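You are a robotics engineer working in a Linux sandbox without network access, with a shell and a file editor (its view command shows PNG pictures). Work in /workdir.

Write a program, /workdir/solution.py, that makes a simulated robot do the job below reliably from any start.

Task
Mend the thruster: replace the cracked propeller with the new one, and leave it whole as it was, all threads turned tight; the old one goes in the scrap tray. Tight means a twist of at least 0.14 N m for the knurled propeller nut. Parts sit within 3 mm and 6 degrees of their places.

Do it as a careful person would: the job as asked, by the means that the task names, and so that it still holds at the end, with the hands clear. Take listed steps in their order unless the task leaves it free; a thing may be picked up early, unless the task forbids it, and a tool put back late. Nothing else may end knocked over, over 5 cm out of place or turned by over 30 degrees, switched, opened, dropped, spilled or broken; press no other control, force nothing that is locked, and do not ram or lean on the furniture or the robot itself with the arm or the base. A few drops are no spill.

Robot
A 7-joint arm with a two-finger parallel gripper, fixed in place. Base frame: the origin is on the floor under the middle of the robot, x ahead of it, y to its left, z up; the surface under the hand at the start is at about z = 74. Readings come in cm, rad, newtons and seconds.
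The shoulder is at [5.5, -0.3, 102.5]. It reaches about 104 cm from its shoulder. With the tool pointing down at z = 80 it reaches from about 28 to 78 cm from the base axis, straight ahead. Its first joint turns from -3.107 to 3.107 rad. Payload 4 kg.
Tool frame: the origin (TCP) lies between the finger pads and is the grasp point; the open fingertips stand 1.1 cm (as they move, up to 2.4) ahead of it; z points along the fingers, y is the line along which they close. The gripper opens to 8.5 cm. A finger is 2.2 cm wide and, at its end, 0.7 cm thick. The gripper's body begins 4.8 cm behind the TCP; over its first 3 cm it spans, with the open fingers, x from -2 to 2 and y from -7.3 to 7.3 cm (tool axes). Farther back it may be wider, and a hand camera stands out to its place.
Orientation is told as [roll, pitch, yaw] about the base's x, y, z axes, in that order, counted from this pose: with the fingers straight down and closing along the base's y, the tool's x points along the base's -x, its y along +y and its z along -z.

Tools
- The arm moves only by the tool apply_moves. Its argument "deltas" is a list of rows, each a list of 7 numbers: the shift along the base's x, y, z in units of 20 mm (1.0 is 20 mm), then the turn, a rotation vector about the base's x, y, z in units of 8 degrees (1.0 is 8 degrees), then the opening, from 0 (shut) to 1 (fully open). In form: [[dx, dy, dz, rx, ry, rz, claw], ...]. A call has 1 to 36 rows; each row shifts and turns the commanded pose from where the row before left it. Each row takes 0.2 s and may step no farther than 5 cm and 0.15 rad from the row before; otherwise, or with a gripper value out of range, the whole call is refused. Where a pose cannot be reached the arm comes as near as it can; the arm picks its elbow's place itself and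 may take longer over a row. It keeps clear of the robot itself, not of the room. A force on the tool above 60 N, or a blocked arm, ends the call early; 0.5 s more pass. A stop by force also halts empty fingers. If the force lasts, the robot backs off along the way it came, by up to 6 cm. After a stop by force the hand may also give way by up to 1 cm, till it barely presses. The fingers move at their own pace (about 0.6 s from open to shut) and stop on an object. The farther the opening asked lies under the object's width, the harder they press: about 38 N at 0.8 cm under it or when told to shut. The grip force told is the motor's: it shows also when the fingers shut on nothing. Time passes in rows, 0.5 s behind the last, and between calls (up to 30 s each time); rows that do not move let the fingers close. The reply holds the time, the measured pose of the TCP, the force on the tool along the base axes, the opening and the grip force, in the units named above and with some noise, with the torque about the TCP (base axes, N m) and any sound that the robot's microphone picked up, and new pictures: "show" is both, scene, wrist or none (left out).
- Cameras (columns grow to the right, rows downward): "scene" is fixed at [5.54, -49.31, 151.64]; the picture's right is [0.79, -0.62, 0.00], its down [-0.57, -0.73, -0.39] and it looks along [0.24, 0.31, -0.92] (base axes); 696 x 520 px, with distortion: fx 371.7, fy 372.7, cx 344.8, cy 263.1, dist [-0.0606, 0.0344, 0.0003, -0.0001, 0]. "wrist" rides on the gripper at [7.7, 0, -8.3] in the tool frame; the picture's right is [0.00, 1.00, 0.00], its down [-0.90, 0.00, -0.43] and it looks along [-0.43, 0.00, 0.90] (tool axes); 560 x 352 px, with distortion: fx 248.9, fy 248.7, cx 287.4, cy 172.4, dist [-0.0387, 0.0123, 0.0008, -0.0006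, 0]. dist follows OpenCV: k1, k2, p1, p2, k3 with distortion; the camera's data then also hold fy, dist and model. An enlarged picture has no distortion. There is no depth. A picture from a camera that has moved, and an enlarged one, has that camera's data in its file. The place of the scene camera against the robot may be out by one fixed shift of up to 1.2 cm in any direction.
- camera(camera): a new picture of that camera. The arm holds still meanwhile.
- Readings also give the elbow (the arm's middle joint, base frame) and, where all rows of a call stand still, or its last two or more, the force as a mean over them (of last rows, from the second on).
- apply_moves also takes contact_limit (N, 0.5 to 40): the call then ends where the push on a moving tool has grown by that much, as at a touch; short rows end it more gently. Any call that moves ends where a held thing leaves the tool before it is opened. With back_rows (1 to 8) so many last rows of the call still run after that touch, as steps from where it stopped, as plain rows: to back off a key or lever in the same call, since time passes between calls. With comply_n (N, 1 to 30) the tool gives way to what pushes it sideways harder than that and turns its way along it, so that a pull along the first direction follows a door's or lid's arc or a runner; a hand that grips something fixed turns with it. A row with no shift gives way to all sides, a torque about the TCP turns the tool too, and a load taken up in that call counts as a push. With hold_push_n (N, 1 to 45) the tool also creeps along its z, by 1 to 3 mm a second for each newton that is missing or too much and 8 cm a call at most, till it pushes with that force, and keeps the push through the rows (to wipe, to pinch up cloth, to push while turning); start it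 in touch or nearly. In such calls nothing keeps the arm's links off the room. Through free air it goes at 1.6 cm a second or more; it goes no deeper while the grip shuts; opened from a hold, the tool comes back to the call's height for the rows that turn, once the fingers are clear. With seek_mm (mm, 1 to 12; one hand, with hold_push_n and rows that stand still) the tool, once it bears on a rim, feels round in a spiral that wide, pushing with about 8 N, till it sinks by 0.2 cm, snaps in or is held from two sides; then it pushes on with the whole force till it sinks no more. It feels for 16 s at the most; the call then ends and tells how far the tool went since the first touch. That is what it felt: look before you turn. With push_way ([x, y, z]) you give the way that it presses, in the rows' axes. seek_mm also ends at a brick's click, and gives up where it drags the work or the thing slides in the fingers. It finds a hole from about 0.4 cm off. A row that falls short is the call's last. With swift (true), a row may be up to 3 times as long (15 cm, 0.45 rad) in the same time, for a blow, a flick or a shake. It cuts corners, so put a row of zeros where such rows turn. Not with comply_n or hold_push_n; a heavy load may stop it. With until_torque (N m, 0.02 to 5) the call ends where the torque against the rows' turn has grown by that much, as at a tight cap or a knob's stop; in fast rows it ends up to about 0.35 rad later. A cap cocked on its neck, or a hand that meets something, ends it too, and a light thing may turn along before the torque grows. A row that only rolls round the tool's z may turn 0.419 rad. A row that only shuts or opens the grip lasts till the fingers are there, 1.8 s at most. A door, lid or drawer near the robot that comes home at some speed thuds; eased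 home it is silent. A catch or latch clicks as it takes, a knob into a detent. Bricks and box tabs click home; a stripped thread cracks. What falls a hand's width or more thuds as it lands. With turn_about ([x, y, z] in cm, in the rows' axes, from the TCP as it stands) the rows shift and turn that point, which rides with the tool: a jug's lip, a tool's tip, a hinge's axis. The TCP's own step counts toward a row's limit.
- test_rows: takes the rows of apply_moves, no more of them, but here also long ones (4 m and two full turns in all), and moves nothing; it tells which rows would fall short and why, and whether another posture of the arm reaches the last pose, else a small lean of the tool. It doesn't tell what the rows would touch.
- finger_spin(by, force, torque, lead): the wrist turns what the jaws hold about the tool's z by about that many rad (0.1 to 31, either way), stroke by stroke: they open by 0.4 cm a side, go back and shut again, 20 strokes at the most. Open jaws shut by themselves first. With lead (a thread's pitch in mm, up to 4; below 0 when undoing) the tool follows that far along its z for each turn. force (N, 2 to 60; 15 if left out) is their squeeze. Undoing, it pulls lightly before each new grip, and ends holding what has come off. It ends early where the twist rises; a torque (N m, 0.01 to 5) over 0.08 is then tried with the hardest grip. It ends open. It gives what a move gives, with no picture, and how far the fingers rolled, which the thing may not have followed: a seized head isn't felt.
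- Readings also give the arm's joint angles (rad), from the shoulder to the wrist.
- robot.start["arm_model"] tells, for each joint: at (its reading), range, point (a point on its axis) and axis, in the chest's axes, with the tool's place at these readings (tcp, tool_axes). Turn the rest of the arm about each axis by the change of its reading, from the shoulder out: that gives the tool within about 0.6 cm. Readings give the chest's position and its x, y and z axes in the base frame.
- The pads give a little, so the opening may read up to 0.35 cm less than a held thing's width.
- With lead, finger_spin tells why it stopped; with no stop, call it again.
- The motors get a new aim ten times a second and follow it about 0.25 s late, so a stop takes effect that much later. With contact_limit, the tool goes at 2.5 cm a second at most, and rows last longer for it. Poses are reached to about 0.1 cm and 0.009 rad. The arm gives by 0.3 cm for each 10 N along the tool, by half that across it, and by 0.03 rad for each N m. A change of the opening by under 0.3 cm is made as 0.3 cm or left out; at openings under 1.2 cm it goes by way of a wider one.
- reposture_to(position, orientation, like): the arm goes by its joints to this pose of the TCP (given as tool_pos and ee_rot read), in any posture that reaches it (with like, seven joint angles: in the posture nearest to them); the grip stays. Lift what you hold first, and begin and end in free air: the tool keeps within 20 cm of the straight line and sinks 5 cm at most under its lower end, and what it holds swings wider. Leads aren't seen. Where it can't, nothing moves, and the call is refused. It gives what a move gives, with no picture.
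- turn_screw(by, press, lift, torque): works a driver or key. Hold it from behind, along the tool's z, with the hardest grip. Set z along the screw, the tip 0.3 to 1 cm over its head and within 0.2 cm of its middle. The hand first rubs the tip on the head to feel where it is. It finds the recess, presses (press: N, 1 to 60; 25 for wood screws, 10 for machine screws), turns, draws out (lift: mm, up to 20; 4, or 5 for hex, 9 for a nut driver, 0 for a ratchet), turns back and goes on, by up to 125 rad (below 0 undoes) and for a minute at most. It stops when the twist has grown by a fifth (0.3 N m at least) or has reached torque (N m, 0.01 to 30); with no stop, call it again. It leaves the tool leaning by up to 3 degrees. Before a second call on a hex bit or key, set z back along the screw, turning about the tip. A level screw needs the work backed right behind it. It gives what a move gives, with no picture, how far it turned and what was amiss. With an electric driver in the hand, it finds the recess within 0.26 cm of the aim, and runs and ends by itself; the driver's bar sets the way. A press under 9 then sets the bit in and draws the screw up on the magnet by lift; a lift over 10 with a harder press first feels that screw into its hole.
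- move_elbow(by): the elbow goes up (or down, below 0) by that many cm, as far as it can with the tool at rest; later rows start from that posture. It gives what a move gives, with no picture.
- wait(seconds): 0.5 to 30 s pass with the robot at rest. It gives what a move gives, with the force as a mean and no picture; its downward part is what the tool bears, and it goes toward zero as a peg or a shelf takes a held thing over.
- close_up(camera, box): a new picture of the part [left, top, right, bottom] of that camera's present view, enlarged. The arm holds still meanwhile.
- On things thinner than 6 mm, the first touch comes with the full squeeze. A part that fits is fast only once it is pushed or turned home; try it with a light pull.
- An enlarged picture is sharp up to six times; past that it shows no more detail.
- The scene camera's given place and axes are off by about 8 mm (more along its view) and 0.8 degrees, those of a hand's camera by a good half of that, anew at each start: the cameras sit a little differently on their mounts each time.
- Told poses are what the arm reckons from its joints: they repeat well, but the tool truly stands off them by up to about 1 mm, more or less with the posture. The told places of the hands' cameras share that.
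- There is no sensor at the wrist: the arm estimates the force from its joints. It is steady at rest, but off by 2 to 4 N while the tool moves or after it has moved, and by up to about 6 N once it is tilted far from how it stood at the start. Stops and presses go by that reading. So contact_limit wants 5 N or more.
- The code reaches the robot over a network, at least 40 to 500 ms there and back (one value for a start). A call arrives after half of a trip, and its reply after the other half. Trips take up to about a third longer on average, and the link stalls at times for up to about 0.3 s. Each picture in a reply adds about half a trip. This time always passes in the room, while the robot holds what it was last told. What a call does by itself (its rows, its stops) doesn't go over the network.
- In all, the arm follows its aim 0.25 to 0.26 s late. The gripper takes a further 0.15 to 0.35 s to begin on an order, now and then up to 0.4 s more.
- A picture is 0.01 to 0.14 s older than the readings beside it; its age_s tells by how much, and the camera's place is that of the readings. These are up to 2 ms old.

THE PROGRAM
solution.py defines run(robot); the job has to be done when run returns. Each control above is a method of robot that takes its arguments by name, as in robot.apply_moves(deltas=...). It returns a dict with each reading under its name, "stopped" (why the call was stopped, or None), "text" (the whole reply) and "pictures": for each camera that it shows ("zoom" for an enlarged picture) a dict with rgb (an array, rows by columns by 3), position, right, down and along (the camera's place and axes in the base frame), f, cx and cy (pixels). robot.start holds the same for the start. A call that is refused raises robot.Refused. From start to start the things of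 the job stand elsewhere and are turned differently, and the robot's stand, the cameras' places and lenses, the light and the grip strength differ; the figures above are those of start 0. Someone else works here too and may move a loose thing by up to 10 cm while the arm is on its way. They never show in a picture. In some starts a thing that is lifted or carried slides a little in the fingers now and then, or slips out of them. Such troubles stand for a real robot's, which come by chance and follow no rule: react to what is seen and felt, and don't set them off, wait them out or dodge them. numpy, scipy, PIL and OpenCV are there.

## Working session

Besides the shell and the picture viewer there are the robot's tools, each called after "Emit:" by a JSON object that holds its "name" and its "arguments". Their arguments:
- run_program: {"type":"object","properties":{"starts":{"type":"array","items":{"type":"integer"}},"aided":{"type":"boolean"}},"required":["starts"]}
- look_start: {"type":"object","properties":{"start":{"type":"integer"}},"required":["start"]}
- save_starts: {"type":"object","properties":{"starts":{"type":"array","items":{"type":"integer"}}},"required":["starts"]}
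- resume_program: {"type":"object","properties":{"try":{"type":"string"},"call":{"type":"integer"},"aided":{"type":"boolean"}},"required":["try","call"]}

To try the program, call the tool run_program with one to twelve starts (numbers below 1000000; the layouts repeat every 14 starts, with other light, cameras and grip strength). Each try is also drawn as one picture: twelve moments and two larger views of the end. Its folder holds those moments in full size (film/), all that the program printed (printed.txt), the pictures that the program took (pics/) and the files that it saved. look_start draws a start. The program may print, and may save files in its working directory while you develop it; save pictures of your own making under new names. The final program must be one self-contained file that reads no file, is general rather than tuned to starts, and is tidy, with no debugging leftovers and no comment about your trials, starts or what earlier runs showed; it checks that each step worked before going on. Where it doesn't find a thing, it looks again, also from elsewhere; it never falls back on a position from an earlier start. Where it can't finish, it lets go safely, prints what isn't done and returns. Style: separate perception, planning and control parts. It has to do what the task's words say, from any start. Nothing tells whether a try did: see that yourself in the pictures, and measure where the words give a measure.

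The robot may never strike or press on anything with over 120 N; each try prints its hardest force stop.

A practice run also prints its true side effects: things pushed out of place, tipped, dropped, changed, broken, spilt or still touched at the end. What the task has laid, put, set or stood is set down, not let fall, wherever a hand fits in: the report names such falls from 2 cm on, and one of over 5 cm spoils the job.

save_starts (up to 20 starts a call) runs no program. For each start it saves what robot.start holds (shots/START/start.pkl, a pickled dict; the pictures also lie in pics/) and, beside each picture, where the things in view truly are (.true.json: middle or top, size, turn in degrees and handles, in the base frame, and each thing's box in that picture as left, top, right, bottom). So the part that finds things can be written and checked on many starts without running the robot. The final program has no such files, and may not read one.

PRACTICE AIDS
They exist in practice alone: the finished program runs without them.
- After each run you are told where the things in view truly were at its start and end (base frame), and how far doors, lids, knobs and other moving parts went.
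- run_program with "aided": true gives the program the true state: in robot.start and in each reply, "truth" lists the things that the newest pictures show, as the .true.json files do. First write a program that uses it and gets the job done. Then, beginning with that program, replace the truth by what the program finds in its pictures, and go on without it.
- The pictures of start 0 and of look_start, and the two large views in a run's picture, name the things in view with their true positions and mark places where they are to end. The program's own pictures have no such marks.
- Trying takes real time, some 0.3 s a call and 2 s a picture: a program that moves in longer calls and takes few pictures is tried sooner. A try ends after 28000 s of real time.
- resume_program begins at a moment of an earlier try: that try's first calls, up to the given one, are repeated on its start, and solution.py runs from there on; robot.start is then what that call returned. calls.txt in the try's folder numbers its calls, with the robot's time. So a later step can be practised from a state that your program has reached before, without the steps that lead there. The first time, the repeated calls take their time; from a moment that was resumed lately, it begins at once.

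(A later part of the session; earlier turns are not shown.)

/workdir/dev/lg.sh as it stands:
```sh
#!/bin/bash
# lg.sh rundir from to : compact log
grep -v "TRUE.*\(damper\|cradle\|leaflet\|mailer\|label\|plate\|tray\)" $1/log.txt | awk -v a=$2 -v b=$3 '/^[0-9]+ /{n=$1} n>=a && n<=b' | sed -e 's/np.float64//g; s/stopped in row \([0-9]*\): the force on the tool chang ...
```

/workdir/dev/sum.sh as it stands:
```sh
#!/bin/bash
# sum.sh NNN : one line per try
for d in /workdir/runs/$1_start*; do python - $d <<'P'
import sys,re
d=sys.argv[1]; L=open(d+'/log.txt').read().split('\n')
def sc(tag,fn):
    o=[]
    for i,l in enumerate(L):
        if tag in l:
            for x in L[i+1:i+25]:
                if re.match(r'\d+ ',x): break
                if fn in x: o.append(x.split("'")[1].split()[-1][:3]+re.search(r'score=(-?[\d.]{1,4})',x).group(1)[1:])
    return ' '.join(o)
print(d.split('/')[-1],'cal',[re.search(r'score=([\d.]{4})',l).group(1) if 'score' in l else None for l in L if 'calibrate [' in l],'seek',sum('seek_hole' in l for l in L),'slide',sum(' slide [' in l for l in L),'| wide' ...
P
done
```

Emit:
{"name": "run_program", "arguments": {"starts": [100,101,102,103,104,105,106,107,108,109,110,111], "aided": true}}

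```text
start 100: the program ran to its end; ended at 804 s after 257 calls; force stops 0; side effects: none; picture: runs/024_start100/film.png
truly, at the start (base frame, cm): new propeller middle [38.2, 47.5, 74.5], turned 88.0 degrees; blue clamp washer middle [55.7, 41.6, 82.5], turned -45.0 degrees; knurled propeller nut middle [55.7, 41.6, 83.6], turned -45.0 degrees; yellow spinner cone middle [55.7, 41.6, 85.6], turned -45.0 degrees; cracked propeller middle [55.7, 41.6, 81.5], turned -45.0 degrees; scrap tray top [58.1, 23.8, 74.4], turned 17.0 degrees
truly, at the end (base frame, cm): new propeller middle [55.8, 41.5, 81.5], turned 135.0 degrees; blue clamp washer middle [55.8, 41.5, 82.5], turned -45.0 degrees; knurled propeller nut middle [55.7, 41.6, 83.6], turned -53.0 degrees; yellow spinner cone middle [55.7, 41.6, 85.6], turned -30.0 degrees; cracked propeller middle [58.3, 23.8, 74.9], turned 17.0 degrees; scrap tray top [58.1, 23.8, 74.4], turned 17.0 degrees; scrap tray middle [58.1, 23.8, 75.2], turned 17.0 degrees; blue rubber damper middle [74.5, 12.9, 75.3], turned -45.0 degrees; blue rubber damper middle [78.7, 17.2, 75.3], turned -45.0 degrees; thruster leaflet middle [71.1, 65.1, 87.3], turned -40.0 degrees
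truly, parts that move: teal mailer right inner wall turns from 90 (shut) to 0 (open) degrees: 0 at the start, 0 to 0 on the way, 0 at the end; teal mailer right wall top turns from 90 (shut) to 0 (open) degrees: 0 at the start, 0 to 0 on the way, 0 at the end
Done: find the thruster
Done: take the cone off
Done: unscrew the nut
Done: take the washer off
Done: scrap the cracked propeller
Done: fit the new propeller
Done: put the washer back
Done: tighten the nut
Done: put the cone back

start 101: the program ran to its end; ended at 839 s after 281 calls; force stops 0; side effects: none; picture: runs/024_start101/film.png
truly, at the start (base frame, cm): new propeller middle [75.4, -16.1, 74.5], turned 86.0 degrees; blue clamp washer middle [68.8, -20.0, 82.5], turned -90.0 degrees; knurled propeller nut middle [68.8, -20.0, 83.6], turned -90.0 degrees; yellow spinner cone middle [68.8, -20.0, 85.6], turned -90.0 degrees; cracked propeller middle [68.8, -20.0, 81.5], turned -90.0 degrees; scrap tray top [63.6, -34.5, 74.4], turned -17.0 degrees
truly, at the end (base frame, cm): new propeller middle [68.8, -20.1, 81.5], turned 90.0 degrees; blue clamp washer middle [68.8, -20.1, 82.5], turned -90.0 degrees; knurled propeller nut middle [68.8, -20.0, 83.6], turned -114.0 degrees; yellow spinner cone middle [68.8, -20.0, 85.6], turned -91.0 degrees; cracked propeller middle [63.8, -34.7, 74.9], turned -17.0 degrees; scrap tray top [63.6, -34.5, 74.4], turned -17.0 degrees; scrap tray middle [63.6, -34.5, 75.2], turned -17.0 degrees; blue rubber damper middle [61.8, -53.5, 75.3], turned -90.0 degrees; blue rubber damper middle [67.8, -53.5, 75.3], turned -90.0 degrees; thruster leaflet middle [96.9, -20.4, 87.3], turned -86.0 degrees
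Done: find the thruster
Done: take the cone off
Done: unscrew the nut
Done: take the washer off
Done: scrap the cracked propeller
Done: fit the new propeller
Done: put the washer back
Done: tighten the nut
Done: put the cone back

start 102: the program ran to its end; ended at 815 s after 233 calls; force stops 0; side effects: none; picture: runs/024_start102/film.png
truly, at the start (base frame, cm): new propeller middle [45.9, -52.5, 74.5], turned 74.0 degrees; blue clamp washer middle [34.5, -55.7, 82.5], turned -135.0 degrees; knurled propeller nut middle [34.5, -55.7, 83.6], turned -135.0 degrees; yellow spinner cone middle [34.5, -55.7, 85.6], turned -135.0 degrees; cracked propeller middle [34.5, -55.7, 81.5], turned -135.0 degrees; scrap tray top [17.1, -61.0, 74.4], turned -49.0 degrees; scrap tray middle [17.1, -61.0, 75.2], turned -49.0 degrees
truly, at the end (base frame, cm): new propeller middle [34.5, -55.7, 81.5], turned 44.0 degrees; blue clamp washer middle [34.4, -55.7, 82.5], turned -176.0 degrees; knurled propeller nut middle [34.5, -55.7, 83.6], turned -158.0 degrees; yellow spinner cone middle [34.5, -55.7, 85.6], turned -135.0 degrees; cracked propeller middle [17.0, -61.2, 74.9], turned -49.0 degrees; scrap tray top [17.1, -61.0, 74.4], turned -49.0 degrees; scrap tray middle [17.1, -61.0, 75.2], turned -49.0 degrees; blue rubber damper middle [5.9, -74.5, 75.3], turned -135.0 degrees; blue rubber damper middle [10.1, -78.7, 75.3], turned -135.0 degrees; thruster leaflet middle [57.3, -71.8, 87.3], turned -138.0 degrees
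Done: find the thruster
Done: take the cone off
Done: unscrew the nut
Done: take the washer off
Done: scrap the cracked propeller
Done: fit the new propeller
Done: put the washer back
Done: tighten the nut
Done: put the cone back

start 103: the program ran to its end; ended at 784 s after 256 calls; force stops 0; side effects: none; picture: runs/024_start103/film.png
truly, at the start (base frame, cm): new propeller middle [26.7, -64.8, 74.5], turned 81.0 degrees; blue clamp washer middle [10.0, -58.8, 82.5], turned -180.0 degrees; knurled propeller nut middle [10.0, -58.8, 83.6], turned 180.0 degrees; yellow spinner cone middle [10.0, -58.8, 85.6], turned -180.0 degrees; cracked propeller middle [10.0, -58.8, 81.5], turned 180.0 degrees; scrap tray top [-0.8, -58.0, 74.4], turned -91.0 degrees; blue rubber damper middle [-23.5, -51.8, 75.3], turned -180.0 degrees
truly, at the end (base frame, cm): new propeller middle [9.9, -58.8, 81.5], turned 0.0 degrees; blue clamp washer middle [10.1, -58.8, 82.5], turned -157.0 degrees; knurled propeller nut middle [10.0, -58.8, 83.6], turned -68.0 degrees; yellow spinner cone middle [10.0, -58.8, 85.6], turned 180.0 degrees; cracked propeller middle [-0.8, -58.0, 74.9], turned 85.0 degrees; scrap tray top [-0.8, -58.0, 74.4], turned -91.0 degrees; scrap tray middle [-0.8, -58.0, 75.2], turned -91.0 degrees; blue rubber damper middle [-23.5, -51.8, 75.3], turned -180.0 degrees; blue rubber damper middle [-23.5, -57.8, 75.3], turned -180.0 degrees; thruster leaflet middle [13.9, -86.0, 87.3], turned 178.0 degrees
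truly, parts that move: teal mailer right inner wall turns from 90 (shut) to 0 (open) degrees: 0 at the start, 0 to 0 on the way, 0 at the end
Done: find the thruster
Done: take the cone off
Done: unscrew the nut
Done: take the washer off
Done: scrap the cracked propeller
The new propeller: it left the fingers; looking again
Done: fit the new propeller
Done: put the washer back
Done: tighten the nut
Done: put the cone back

start 104: the program ran to its end; ended at 851 s after 259 calls; force stops 0; side effects: none; picture: runs/024_start104/film.png
truly, at the start (base frame, cm): new propeller middle [37.8, -53.8, 74.5], turned -43.0 degrees; knurled propeller nut middle [31.0, -59.3, 83.6], turned -135.0 degrees; yellow spinner cone middle [31.0, -59.3, 85.6], turned -135.0 degrees; cracked propeller middle [31.0, -59.3, 81.5], turned -135.0 degrees; scrap tray top [16.2, -71.6, 74.4], turned -39.0 degrees
truly, at the end (base frame, cm): new propeller middle [31.0, -59.3, 81.5], turned -135.0 degrees; blue clamp washer middle [31.0, -59.3, 82.5], turned -135.0 degrees; knurled propeller nut middle [31.0, -59.3, 83.6], turned 46.0 degrees; yellow spinner cone middle [31.0, -59.3, 85.6], turned -135.0 degrees; cracked propeller middle [16.1, -71.7, 74.9], turned -38.0 degrees; scrap tray top [16.2, -71.6, 74.4], turned -39.0 degrees; scrap tray middle [16.2, -71.6, 75.2], turned -39.0 degrees; blue rubber damper middle [2.3, -78.0, 75.3], turned -135.0 degrees; blue rubber damper middle [6.6, -82.2, 75.3], turned -135.0 degrees; thruster leaflet middle [48.2, -80.4, 87.3], turned -129.0 degrees
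truly, parts that move: teal mailer right inner wall turns from 90 (shut) to 0 (open) degrees: 0 at the start, 0 to 0 on the way, 0 at the end; teal mailer right wall top turns from 90 (shut) to 0 (open) degrees: 0 at the start, 0 to 0 on the way, 0 at the end
Done: find the thruster
Done: take the cone off
Done: unscrew the nut
Done: take the washer off
Done: scrap the cracked propeller
The new propeller: it is no longer there; looking again
Done: fit the new propeller
Done: put the washer back
Done: tighten the nut
Done: put the cone back

start 105: the program ran to its end; ended at 819 s after 283 calls; force stops 0; side effects: none; picture: runs/024_start105/film.png
truly, at the start (base frame, cm): new propeller middle [42.2, -52.2, 74.5], turned 171.0 degrees; blue clamp washer middle [31.0, -59.3, 82.5], turned -135.0 degrees; knurled propeller nut middle [31.0, -59.3, 83.6], turned -135.0 degrees; yellow spinner cone middle [31.0, -59.3, 85.6], turned -135.0 degrees; cracked propeller middle [31.0, -59.3, 81.5], turned -135.0 degrees; scrap tray top [19.0, -70.9, 74.4], turned -21.0 degrees; address label middle [65.8, -30.5, 81.5], turned -135.0 degrees
truly, at the end (base frame, cm): new propeller middle [30.9, -59.3, 81.5], turned -135.0 degrees; blue clamp washer middle [30.9, -59.3, 82.5], turned -135.0 degrees; knurled propeller nut middle [31.0, -59.3, 83.6], turned 67.0 degrees; yellow spinner cone middle [31.0, -59.3, 85.6], turned -135.0 degrees; cracked propeller middle [19.2, -71.1, 74.9], turned -21.0 degrees; scrap tray top [19.0, -70.9, 74.4], turned -21.0 degrees; scrap tray middle [19.0, -70.9, 75.2], turned -21.0 degrees; blue rubber damper middle [2.3, -78.0, 75.3], turned -135.0 degrees; blue rubber damper middle [6.6, -82.2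, 75.3], turned -135.0 degrees; thruster leaflet middle [53.6, -76.4, 87.3], turned -136.0 degrees
truly, parts that move: teal mailer right inner wall turns from 90 (shut) to 0 (open) degrees: 0 at the start, 0 to 0 on the way, 0 at the end; teal mailer right wall top turns from 90 (shut) to 0 (open) degrees: 0 at the start, 0 to 0 on the way, 0 at the end; teal mailer right back ear turns from 90 (shut) to 0 (open) degrees: 0 at the start, 0 to 0 on the way, 0 at the end; teal mailer right outer wall turns from 90 (shut) to 0 (open) degrees: -0 at the start, -0 to -0 on the way, -0 at the end; teal mailer right lid wing turns from 90 (shut) to 0 (open) degrees: 0 at the start, 0 to 0 on the way, 0 at the end
Done: find the thruster
Done: take the cone off
Done: unscrew the nut
Done: take the washer off
Done: scrap the cracked propeller
Done: fit the new propeller
Done: put the washer back
The propeller nut: it left the fingers; looking again
Done: tighten the nut
Done: put the cone back

start 106: the program ran to its end; ended at 739 s after 239 calls; force stops 0; side effects: none; picture: runs/024_start106/film.png
truly, at the start (base frame, cm): new propeller middle [43.8, -30.8, 74.5], turned -117.0 degrees; blue clamp washer middle [34.5, -55.7, 82.5], turned -135.0 degrees; knurled propeller nut middle [34.5, -55.7, 83.6], turned -135.0 degrees; yellow spinner cone middle [34.5, -55.7, 85.6], turned -135.0 degrees; cracked propeller middle [34.5, -55.7, 81.5], turned -135.0 degrees; scrap tray top [17.2, -72.5, 74.4], turned -41.0 degrees; blue rubber damper middle [5.9, -74.5, 75.3], turned -135.0 degrees; scrap tray middle [17.2, -72.5, 75.2], turned -41.0 degrees
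truly, at the end (base frame, cm): new propeller middle [34.5, -55.7, 81.5], turned -136.0 degrees; blue clamp washer middle [34.5, -55.8, 82.5], turned -163.0 degrees; knurled propeller nut middle [34.5, -55.7, 83.6], turned 30.0 degrees; yellow spinner cone middle [34.5, -55.7, 85.6], turned -135.0 degrees; cracked propeller middle [17.1, -72.6, 74.9], turned -41.0 degrees; scrap tray top [17.2, -72.5, 74.4], turned -41.0 degrees; scrap tray middle [17.2, -72.5, 75.2], turned -41.0 degrees; thruster leaflet middle [57.4, -66.2, 87.3], turned -150.0 degrees; blue rubber damper middle [5.9, -74.5, 75.3], turned -135.0 degrees; blue rubber damper middle [10.1, -78.7, 75.3], turned -135.0 degrees
truly, parts that move: teal mailer right inner wall turns from 90 (shut) to 0 (open) degrees: 0 at the start, 0 to 0 on the way, 0 at the end; teal mailer right wall top turns from 90 (shut) to 0 (open) degrees: 0 at the start, 0 to 0 on the way, 0 at the end; teal mailer right front ear turns from 90 (shut) to 0 (open) degrees: -0 at the start, -0 to -0 on the way, -0 at the end; teal mailer right outer wall turns from 90 (shut) to 0 (open) degrees: -0 at the start, -0 to -0 on the way, -0 at the end; teal mailer right back ear turns from 90 (shut) to 0 (open) degrees: 0 at the start, 0 to 0 on the way, 0 at the end
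Done: find the thruster
Done: take the cone off
Done: unscrew the nut
Done: take the washer off
Done: scrap the cracked propeller
Done: fit the new propeller
Done: put the washer back
Done: tighten the nut
Done: put the cone back

start 107: the program ran to its end; ended at 796 s after 283 calls; force stops 0; side effects: none; picture: runs/024_start107/film.png
truly, at the start (base frame, cm): new propeller middle [32.4, -40.2, 74.5], turned 41.0 degrees; blue clamp washer middle [27.4, -62.8, 82.5], turned -135.0 degrees; knurled propeller nut middle [27.4, -62.8, 83.6], turned -135.0 degrees; yellow spinner cone middle [27.4, -62.8, 85.6], turned -135.0 degrees; cracked propeller middle [27.4, -62.8, 81.5], turned -135.0 degrees; scrap tray top [17.8, -71.6, 74.4], turned -33.0 degrees
truly, at the end (base frame, cm): new propeller middle [27.5, -62.8, 81.5], turned 45.0 degrees; blue clamp washer middle [27.4, -62.8, 82.5], turned -135.0 degrees; knurled propeller nut middle [27.4, -62.8, 83.6], turned -137.0 degrees; yellow spinner cone middle [27.4, -62.8, 85.6], turned -135.0 degrees; cracked propeller middle [18.0, -71.8, 74.9], turned -32.0 degrees; scrap tray top [17.8, -71.6, 74.4], turned -33.0 degrees; scrap tray middle [17.8, -71.6, 75.2], turned -33.0 degrees; blue rubber damper middle [-1.2, -81.5, 75.3], turned -135.0 degrees; blue rubber damper middle [3.0, -85.8, 75.3], turned -135.0 degrees; thruster leaflet middle [50.6, -78.1, 87.3], turned -141.0 degrees
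truly, parts that move: teal mailer right inner wall turns from 90 (shut) to 0 (open) degrees: 0 at the start, 0 to 0 on the way, 0 at the end; teal mailer right wall top turns from 90 (shut) to 0 (open) degrees: 0 at the start, 0 to 0 on the way, 0 at the end
Done: find the thruster
Done: take the cone off
Done: unscrew the nut
Done: take the washer off
Done: scrap the cracked propeller
Done: fit the new propeller
Done: put the washer back
Done: tighten the nut
Done: put the cone back

start 108: the program ran to its end; ended at 790 s after 239 calls; force stops 0; side effects: none; picture: runs/024_start108/film.png
truly, at the start (base frame, cm): new propeller middle [42.0, -42.0, 74.5], turned -103.0 degrees; blue clamp washer middle [34.5, -55.7, 82.5], turned -135.0 degrees; knurled propeller nut middle [34.5, -55.7, 83.6], turned -135.0 degrees; yellow spinner cone middle [34.5, -55.7, 85.6], turned -135.0 degrees; cracked propeller middle [34.5, -55.7, 81.5], turned -135.0 degrees; scrap tray top [21.8, -73.9, 74.4], turned -51.0 degrees
truly, at the end (base frame, cm): new propeller middle [34.5, -55.7, 81.5], turned -136.0 degrees; blue clamp washer middle [34.5, -55.8, 82.5], turned -135.0 degrees; knurled propeller nut middle [34.5, -55.7, 83.6], turned -137.0 degrees; yellow spinner cone middle [34.5, -55.7, 85.6], turned -135.0 degrees; cracked propeller middle [21.7, -73.9, 74.9], turned -51.0 degrees; scrap tray top [21.8, -73.9, 74.4], turned -51.0 degrees; scrap tray middle [21.8, -73.9, 75.2], turned -51.0 degrees; thruster leaflet middle [54.6, -64.2, 87.3], turned -132.0 degrees; blue rubber damper middle [5.9, -74.5, 75.3], turned -135.0 degrees
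truly, parts that move: teal mailer right inner wall turns from 90 (shut) to 0 (open) degrees: 0 at the start, 0 to 0 on the way, 0 at the end
Done: find the thruster
Done: take the cone off
Done: unscrew the nut
Done: take the washer off
Done: scrap the cracked propeller
Done: fit the new propeller
Done: put the washer back
Done: tighten the nut
Done: put the cone back

start 109: the program ran to its end; ended at 833 s after 246 calls; force stops 0; side effects: none; picture: runs/024_start109/film.png
truly, at the start (base frame, cm): new propeller middle [56.4, 1.0, 74.5], turned -176.0 degrees; blue clamp washer middle [58.8, -10.0, 82.5], turned -90.0 degrees; knurled propeller nut middle [58.8, -10.0, 83.6], turned -90.0 degrees; yellow spinner cone middle [58.8, -10.0, 85.6], turned -90.0 degrees; cracked propeller middle [58.8, -10.0, 81.5], turned -90.0 degrees; scrap tray top [51.4, -22.5, 74.4], turned -30.0 degrees; scrap tray middle [51.4, -22.5, 75.2], turned -30.0 degrees
truly, at the end (base frame, cm): new propeller middle [58.9, -10.0, 81.5], turned 90.0 degrees; blue clamp washer middle [58.9, -10.0, 82.5], turned -90.0 degrees; knurled propeller nut middle [58.8, -10.0, 83.6], turned -91.0 degrees; yellow spinner cone middle [58.8, -10.0, 85.6], turned -90.0 degrees; cracked propeller middle [51.4, -22.7, 74.9], turned -30.0 degrees; scrap tray top [51.4, -22.5, 74.4], turned -30.0 degrees; scrap tray middle [51.4, -22.5, 75.2], turned -30.0 degrees; blue rubber damper middle [51.8, -43.5, 75.3], turned -90.0 degrees; blue rubber damper middle [57.8, -43.5, 75.3], turned -90.0 degrees; thruster leaflet middle [85.6, 0.6, 87.3], turned -91.0 degrees
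Done: find the thruster
Done: take the cone off
Done: unscrew the nut
Done: take the washer off
Done: scrap the cracked propeller
Done: fit the new propeller
Done: put the washer back
Done: tighten the nut
Done: put the cone back

start 110: the program ran to its end; ended at 796 s after 260 calls; force stops 0; side effects: none; picture: runs/024_start110/film.png
truly, at the start (base frame, cm): new propeller middle [27.9, -44.9, 74.5], turned 58.0 degrees; blue clamp washer middle [34.5, -55.7, 82.5], turned -135.0 degrees; knurled propeller nut middle [34.5, -55.7, 83.6], turned -135.0 degrees; yellow spinner cone middle [34.5, -55.7, 85.6], turned -135.0 degrees; cracked propeller middle [34.5, -55.7, 81.5], turned -135.0 degrees; scrap tray top [17.5, -62.9, 74.4], turned -40.0 degrees
truly, at the end (base frame, cm): new propeller middle [34.5, -55.8, 81.5], turned 46.0 degrees; blue clamp washer middle [34.5, -55.8, 82.5], turned -168.0 degrees; knurled propeller nut middle [34.5, -55.7, 83.6], turned -134.0 degrees; yellow spinner cone middle [34.5, -55.7, 85.6], turned -135.0 degrees; cracked propeller middle [17.4, -63.2, 74.9], turned -40.0 degrees; scrap tray top [17.5, -62.9, 74.4], turned -40.0 degrees; scrap tray middle [17.5, -62.9, 75.2], turned -40.0 degrees; blue rubber damper middle [5.9, -74.5, 75.3], turned -135.0 degrees; blue rubber damper middle [10.1, -78.7, 75.3], turned -135.0 degrees; thruster leaflet middle [49.5, -79.1, 87.3], turned -134.0 degrees
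Done: find the thruster
Done: take the cone off
Done: unscrew the nut
Done: take the washer off
Done: scrap the cracked propeller
Done: fit the new propeller
Done: put the washer back
Done: tighten the nut
Done: put the cone back

start 111: the program ran to its end; ended at 750 s after 240 calls; force stops 0; side effects: none; picture: runs/024_start111/film.png
truly, at the start (base frame, cm): new propeller middle [53.8, -42.6, 74.5], turned 8.0 degrees; blue clamp washer middle [38.0, -52.2, 82.5], turned -135.0 degrees; knurled propeller nut middle [38.0, -52.2, 83.6], turned -135.0 degrees; yellow spinner cone middle [38.0, -52.2, 85.6], turned -135.0 degrees; cracked propeller middle [38.0, -52.2, 81.5], turned -135.0 degrees; scrap tray top [28.8, -63.0, 74.4], turned -15.0 degrees
truly, at the end (base frame, cm): new propeller middle [38.1, -52.2, 81.5], turned 44.0 degrees; blue clamp washer middle [38.0, -52.2, 82.5], turned -135.0 degrees; knurled propeller nut middle [38.0, -52.2, 83.6], turned 46.0 degrees; yellow spinner cone middle [38.0, -52.2, 85.6], turned -135.0 degrees; cracked propeller middle [28.9, -63.2, 74.9], turned -16.0 degrees; scrap tray top [28.9, -63.0, 74.4], turned -15.0 degrees; scrap tray middle [28.9, -63.0, 75.2], turned -15.0 degrees; blue rubber damper middle [9.4, -70.9, 75.3], turned -135.0 degrees; blue rubber damper middle [13.6, -75.2, 75.3], turned -135.0 degrees; thruster leaflet middle [61.1, -67.1, 87.3], turned -129.0 degrees
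truly, parts that move: teal mailer right inner wall turns from 90 (shut) to 0 (open) degrees: 0 at the start, 0 to 0 on the way, 0 at the end; teal mailer right wall top turns from 90 (shut) to 0 (open) degrees: 0 at the start, 0 to 0 on the way, 0 at the end
Done: find the thruster
Done: take the cone off
Done: unscrew the nut
Done: take the washer off
Done: scrap the cracked propeller
Done: fit the new propeller
Done: put the washer back
Done: tighten the nut
Done: put the cone back
```

```bash
cd /workdir && dev/sum.sh 024 | sed 's/024_start//; s/con\.0\b/con1/g'; for d in runs/024_start*; do echo -n "${d: -3} "; grep "spin<" $d/log.txt | sed 's/.*fingers rolled: \([-0-9.]*\).*/\1/' | tr '\n' ' '; grep "TRUE knurled" $d/log.txt | sed 's/.*\] \([-0-9.]* [0-9]*\) rel.*/(\1)/' | tr '\n' ' '; echo; done
```

```text
100 cal ['0.35'] seek 2 slide 0 | wide tra.66 tra.79 pro.69 pro.69 pro.88 was.93 nut.96 con.88 | near pro.85 was.90 nut.91 con1 | hand pro.73 was.55 nut.70 con.77 | seat pro.44 was.56 nut.66 con1
101 cal ['0.39'] seek 1 slide 1 | wide tra.65 tra.78 pro.75 pro.74 pro.89 pro.89 pro.90 was.91 nut.96 con.82 | near pro.86 pro.87 was.90 nut.86 con1 | hand pro.63 was.54 nut.65 con.75 | seat pro.42 was.56 nut.74 con1
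102 cal ['0.30'] seek 0 slide 0 | wide tra.68 tra.77 pro.79 pro.78 pro.89 was.95 nut.97 con.86 | near pro.90 was.93 nut.85 con1 | hand pro.73 was.63 nut.74 con.81 | seat pro.40 was.52 nut.64 con1
103 cal ['0.39'] seek 0 slide 0 | wide tra.66 tra.76 pro.67 pro.66 pro.89 pro.89 was.93 nut.98 con.85 | near pro.84 pro.85 was.91 nut.87 con1 | hand pro.47 was.50 nut.55 con.81 | seat pro.42 was.46 nut.60 con1
104 cal ['0.35'] seek 1 slide 1 | wide tra.67 tra.78 pro.77 pro.75 pro.87 pro.78 pro.87 was.93 nut.96 con.87 | near pro.84 was.89 nut.76 con1 | hand pro.64 was.51 nut.64 con.83 | seat pro.44 was.56 nut.62 con1
105 cal ['0.28'] seek 0 slide 0 | wide tra.64 tra.78 pro.73 pro.72 pro.87 was.90 nut.94 nut.56 nut.51 nut.37 nut.34 nut.44 nut.37 nut.70 nut.62 nut.44 nut.38 nut.48 nut.26 nut.42 nut.42 nut.84 nut.95 con.85 | near pro.86 was.89 nut.83 nut.88 con1 | hand pro.60 was.56 nut.66 con.87 | seat pro.40 was.55 nut.64 con1
106 cal ['0.31'] seek 0 slide 0 | wide tra.65 tra.78 pro.75 pro.74 pro.90 was.91 nut.96 con.88 | near pro.89 was.90 nut.73 con1 | hand pro.53 was.50 nut.56 con.68 | seat pro.43 was.52 nut.56 con1
107 cal ['0.31'] seek 0 slide 0 | wide tra.64 tra.78 pro.77 pro.75 pro.92 was.94 nut.96 con.86 con.84 | near pro.91 was.91 nut.75 con1 | hand pro.71 was.55 nut.68 con.87 | seat pro.39 pro.41 pro.40 was.55 nut.62 con1
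108 cal ['0.38'] seek 0 slide 0 | wide tra.62 tra.77 pro.71 pro.70 pro.91 was.91 nut.97 con.81 | near pro.90 was.93 nut.89 con1 | hand pro.68 was.61 nut.75 con.89 | seat pro.43 was.55 nut.76 con1
109 cal ['0.36'] seek 0 slide 0 | wide tra.66 tra.78 pro.66 pro.65 pro.87 was.93 nut.96 con.85 | near pro.80 was.93 nut.94 con1 | hand pro.74 was.69 nut.84 con.85 | seat pro.42 was.60 nut.76 con1
110 cal ['0.33'] seek 0 slide 0 | wide tra.63 tra.76 pro.77 pro.76 pro.92 was.94 nut.97 con.84 | near pro.89 was.94 nut.90 con1 | hand pro.78 was.65 nut.85 con.85 | seat pro.42 pro.40 was.57 nut.78 con1
111 cal ['0.37'] seek 1 slide 0 | wide tra.58 tra.77 pro.70 pro.68 pro.89 was.94 nut.97 con.84 | near pro.86 was.92 nut.87 con1 | hand pro.70 was.61 nut.79 con.79 | seat pro.41 was.55 nut.72 con1
100 -12.566 -12.566 -12.566 -4.538 12.566 12.566 12.147 0.506 (-45.0 0) (-52.0 0) (-52.0 0) (-53.0 1) (-53.0 0) 
101 -12.566 -12.566 -12.566 -4.189 12.566 12.566 11.868 0.017 (-90.0 0) (-102.0 0) (-101.0 0) (-114.0 1) (-114.0 0) 
102 -12.566 -12.566 -12.566 -4.363 12.566 12.566 12.566 0.017 (-135.0 0) (-135.0 0) (-163.0 0) (-158.0 2) (-158.0 0) 
103 -11.188 -12.566 -12.566 -4.887 12.566 12.566 11.886 0.035 (180.0 0) (-67.0 1) (-68.0 0) (-67.0 1) (-68.0 0) 
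104 -12.566 -12.566 -12.566 12.566 12.566 12.113 0.384 (-135.0 0) (46.0 0) (46.0 0) (46.0 2) (46.0 0) 
105 -12.566 -12.566 -12.566 -4.189 12.566 12.566 11.868 0.035 (-135.0 0) (-147.0 0) (-170.0 0) (62.0 0) (66.0 1) (67.0 0) 
106 -12.566 -12.566 -12.566 12.566 12.566 12.147 0.017 (-135.0 0) (31.0 1) (31.0 0) (30.0 2) (30.0 0) 
107 -12.566 -12.566 -12.566 -4.014 12.566 12.566 12.217 0.384 (-135.0 0) (-136.0 0) (-136.0 0) (-137.0 1) (-137.0 0) 
108 -12.566 -12.566 -12.566 -4.363 12.566 12.566 12.217 0.384 (-135.0 0) (-136.0 0) (-136.0 0) (-136.0 1) (-137.0 0) 
109 -12.566 -12.566 -12.566 -4.712 12.566 12.566 11.99 0.384 (-90.0 0) (-92.0 0) (-92.0 0) (-92.0 1) (-91.0 0) 
110 -12.566 -12.566 -12.566 -4.363 12.566 12.566 12.113 0.279 (-135.0 0) (-135.0 0) (-135.0 0) (-135.0 2) (-134.0 0) 
111 -12.566 -12.566 -12.566 12.566 12.566 12.566 0.367 (-135.0 0) (46.0 1) (45.0 0) (45.0 1) (46.0 0) 
```

```bash
cd /workdir && n=$(grep "left the tool" runs/024_start105/log.txt | head -1 | cut -d' ' -f1); dev/lg.sh runs/024_start105 $((n-3)) $((n+42)) 130 | grep -v "settle\|travel<look\|camera"; n=$(grep "left the tool" runs/024_start103/log.txt | head -1 | cut -d' ' -f1); dev/lg.sh runs/024_start103 $((n-2)) $((n+4)) 130;  grep "TRUE new prop\|blade_heading" runs/024_start107/log.txt runs/024_start110/log.txt -A1 -h | grep "TRUE new\|find_widely" | cut -c1-130
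```

```text
184 move<take_hold<pick_up {'cl': 6.0} t 497.0 [28.27, -47.18, 76.54] [0.0, 0.0, 0.785] F [2.6, -2.2, 1.9] w 3.75 j 0.365 -0.909 
185 set_opening<grip<take_hold t 498.2 [28.3, -47.23, 76.57] [0.0, 0.0, 0.785] F [2.2, -2.2, 1.8] w 2.76 j 0.365 -0.909 
186 move<pick_up t 499.9 [28.29, -47.2, 78.58] [0.0, 0.0, 0.785] F [2.5, 0.3, 0.4] w 2.76 j 0.38 -0.92 
187 move<travel<put_on t 501.8 [28.29, -47.2, 88.58] [-0.001, 0.0, 0.785] F [1.5, -1.8, 0.9] w 0.0 j 0.442 -0.972 stopped in row 8
188 pause<move<travel t 502.8 [28.3, -47.21, 88.6] [0.0, 0.0, 0.785] F [1.2, -2.0, 0.7] w 0.0 j 0.442 -0.974 
 >>> The propeller nut: it left the fingers; looking again
 TRUE knurled propeller nut [54.8, -48.4, 74.6] 62.0 0 rel [ 26.51 -1.18 -19.47]
 find_widely ['propeller nut'] ([ 21.911, -52.263]), angle=0.0, score=0.568)
 find_widely ['propeller nut'] ([ 24.092, -60.314]), angle=0.0, score=0.517)
 find_widely ['propeller nut'] ([ 23.821, -60.181]), angle=0.0, score=0.374)
 find_widely ['propeller nut'] ([ 21.583, -52.457]), angle=0.0, score=0.340)
 find_widely ['propeller nut'] ([ 32.005, -52.484]), angle=0.0, score=0.448)
 find_widely ['propeller nut'] ([ 31.956, -52.699]), angle=0.0, score=0.379)
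 find_widely ['propeller nut'] ([ 32.006, -52.307]), angle=0.0, score=0.705)
 find_widely ['propeller nut'] ([ 31.946, -52.021]), angle=0.0, score=0.625)
 find_widely ['propeller nut'] ([ 31.97 , -52.418]), angle=0.0, score=0.449)
 find_widely ['propeller nut'] ([ 31.772, -52.598]), angle=0.0, score=0.381)
 find_widely ['propeller nut'] ([ 22.282, -52.581]), angle=0.0, score=0.481)
 find_widely ['propeller nut'] ([ 25.775, -51.375]), angle=0.0, score=0.260)
 find_widely ['propeller nut'] ([ 24.151, -60.373]), angle=0.0, score=0.428)
 find_widely ['propeller nut'] ([ 24.274, -60.757]), angle=0.0, score=0.420)
 find_widely ['propeller nut'] ([ 54.866, -48.377]), angle=0.0, score=0.846)
 find_widely ['propeller nut'] ([ 54.782, -48.377]), angle=0.0, score=0.959)
212 set_opening<hover<pick_up t 527.9 [53.88, -47.58, 94.05] [-0.002, 0.002, 0.782] F [1.0, -2.4, 3.4] w 3.81 j 0.469 -1.454 
213 move<travel<hover t 529.1 [54.7, -48.38, 91.01] [-0.002, 0.002, 0.782] F [1.1, -1.6, 3.1] w 3.81 j 0.463 -1.459 
214 move<hover<pick_up {'cl': 8.0} t 534.3 [54.67, -48.4, 79.73] [-0.002, 0.002, 0.782] F [0.3, -2.0, 1.8] w 3.81 j 0.443 -1.41 
 hover ['propeller nut'] None
215 close_up<see_closely<pick_up close_up {'box': [211, 141, 355, 231]}
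 find_closely ['propeller nut'] ([ 54.802, -48.419]), angle=0.0, score=0.882)
222 move<take_hold<pick_up {'cl': 6.0} t 542.8 [54.82, -48.42, 76.56] [-0.002, 0.002, 0.782] F [2.4, -2.9, 1.6] w 3.81 j 0.436 -1.
223 set_opening<grip<take_hold t 544.0 [54.81, -48.42, 76.54] [0.0, 0.002, 0.782] F [2.4, -2.9, 1.8] w 2.6 j 0.436 -1.407 
224 move<pick_up t 545.6 [54.81, -48.44, 78.58] [0.0, 0.002, 0.782] F [2.3, -1.4, 2.1] w 2.6 j 0.44 -1.414 
225 move<travel<put_on t 548.0 [54.8, -48.43, 90.97] [0.0, 0.002, 0.782] F [1.9, -1.3, 1.2] w 2.6 j 0.45 -1.464 
226 move<travel<put_on t 550.9 [31.03, -59.2, 91.02] [-0.002, 0.0, 0.782] F [1.4, -4.3, 1.7] w 2.6 j 0.445 -1.011 
227 close_up<see_closely<put_on close_up {'box': [196, 159, 371, 269]}
 TRUE knurled propeller nut [31.0, -59.3, 89.2] 66.0 1 rel [-0.03 -0.1 -1.82]
 find_closely ['propeller nut'] ([ 31.108, -59.22 ]), angle=0.0, score=0.663)
133 set_opening<grip<take_hold t 433.1 [26.74, -64.87, 76.62] [0.0, -0.002, -1.712] F [1.1, 0.0, 1.6] w 1.8 j -0.258 2.583 
134 move<pick_up t 434.6 [26.72, -64.84, 78.56] [0.002, -0.002, -1.712] F [1.5, 0.5, -0.9] w 1.8 j -0.262 2.587 
135 move<travel<put_on t 437.0 [26.73, -64.84, 90.9] [0.0, -0.002, -1.712] F [0.6, 0.8, 0.2] w 0.0 j -0.271 2.616 stopped in row 9
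136 pause<move<travel t 438.0 [26.74, -64.84, 90.93] [0.0, -0.002, -1.712] F [1.0, 1.1, 1.1] w 0.0 j -0.271 2.616 
 >>> The new propeller: it left the fingers; looking again
137 move<travel<look_over t 440.9 [26.73, -64.82, 93.98] [-0.001, 0.0, -3.14] F [0.0, -0.7, 1.0] w 0.0 j -0.066 1.25 
138 look<look_over<locate camera 
 TRUE new propeller [26.8, -64.9, 74.5] 75.0 0 rel [ 0.07 -0.08 -19.48]
 find_widely ['new propeller'] ([ 26.791, -64.963]), angle=(1.32), score=0.898)
139 set_opening<hover<pick_up t 442.8 [26.72, -64.82, 93.99] [-0.001, 0.0, -3.138] F [0.0, -0.5, 1.2] w 2.8 j -0.066 1.25 
      TRUE new propeller [32.4, -40.2, 74.5] 41.0 0 rel [ 11.12   5.32 -30.37]
      TRUE new propeller [27.5, -62.8, 88.9] 39.0 0 rel [-0.07 -0.07 -1.91]
      TRUE new propeller [27.4, -62.8, 81.5] 39.0 0 rel [-0.14 -0.01 -9.5 ]
      TRUE new propeller [27.5, -62.8, 81.5] 47.0 0 rel [-0.1   0.   -9.48]
      TRUE new propeller [27.5, -62.8, 81.5] 45.0 0 rel [-0.07  0.02 -9.48]
      TRUE new propeller [27.9, -44.9, 74.5] 58.0 0 rel [ -0.04  -2.15 -30.48]
      TRUE new propeller [34.5, -55.7, 89.1] 37.0 0 rel [-0.04  0.02 -1.82]
      TRUE new propeller [34.4, -55.8, 81.5] 37.0 0 rel [-0.15 -0.07 -9.5 ]
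      TRUE new propeller [34.5, -55.8, 81.5] 45.0 0 rel [-0.1  -0.08 -9.47]
      TRUE new propeller [34.5, -55.8, 81.5] 46.0 0 rel [-0.05 -0.08 -9.43]
```

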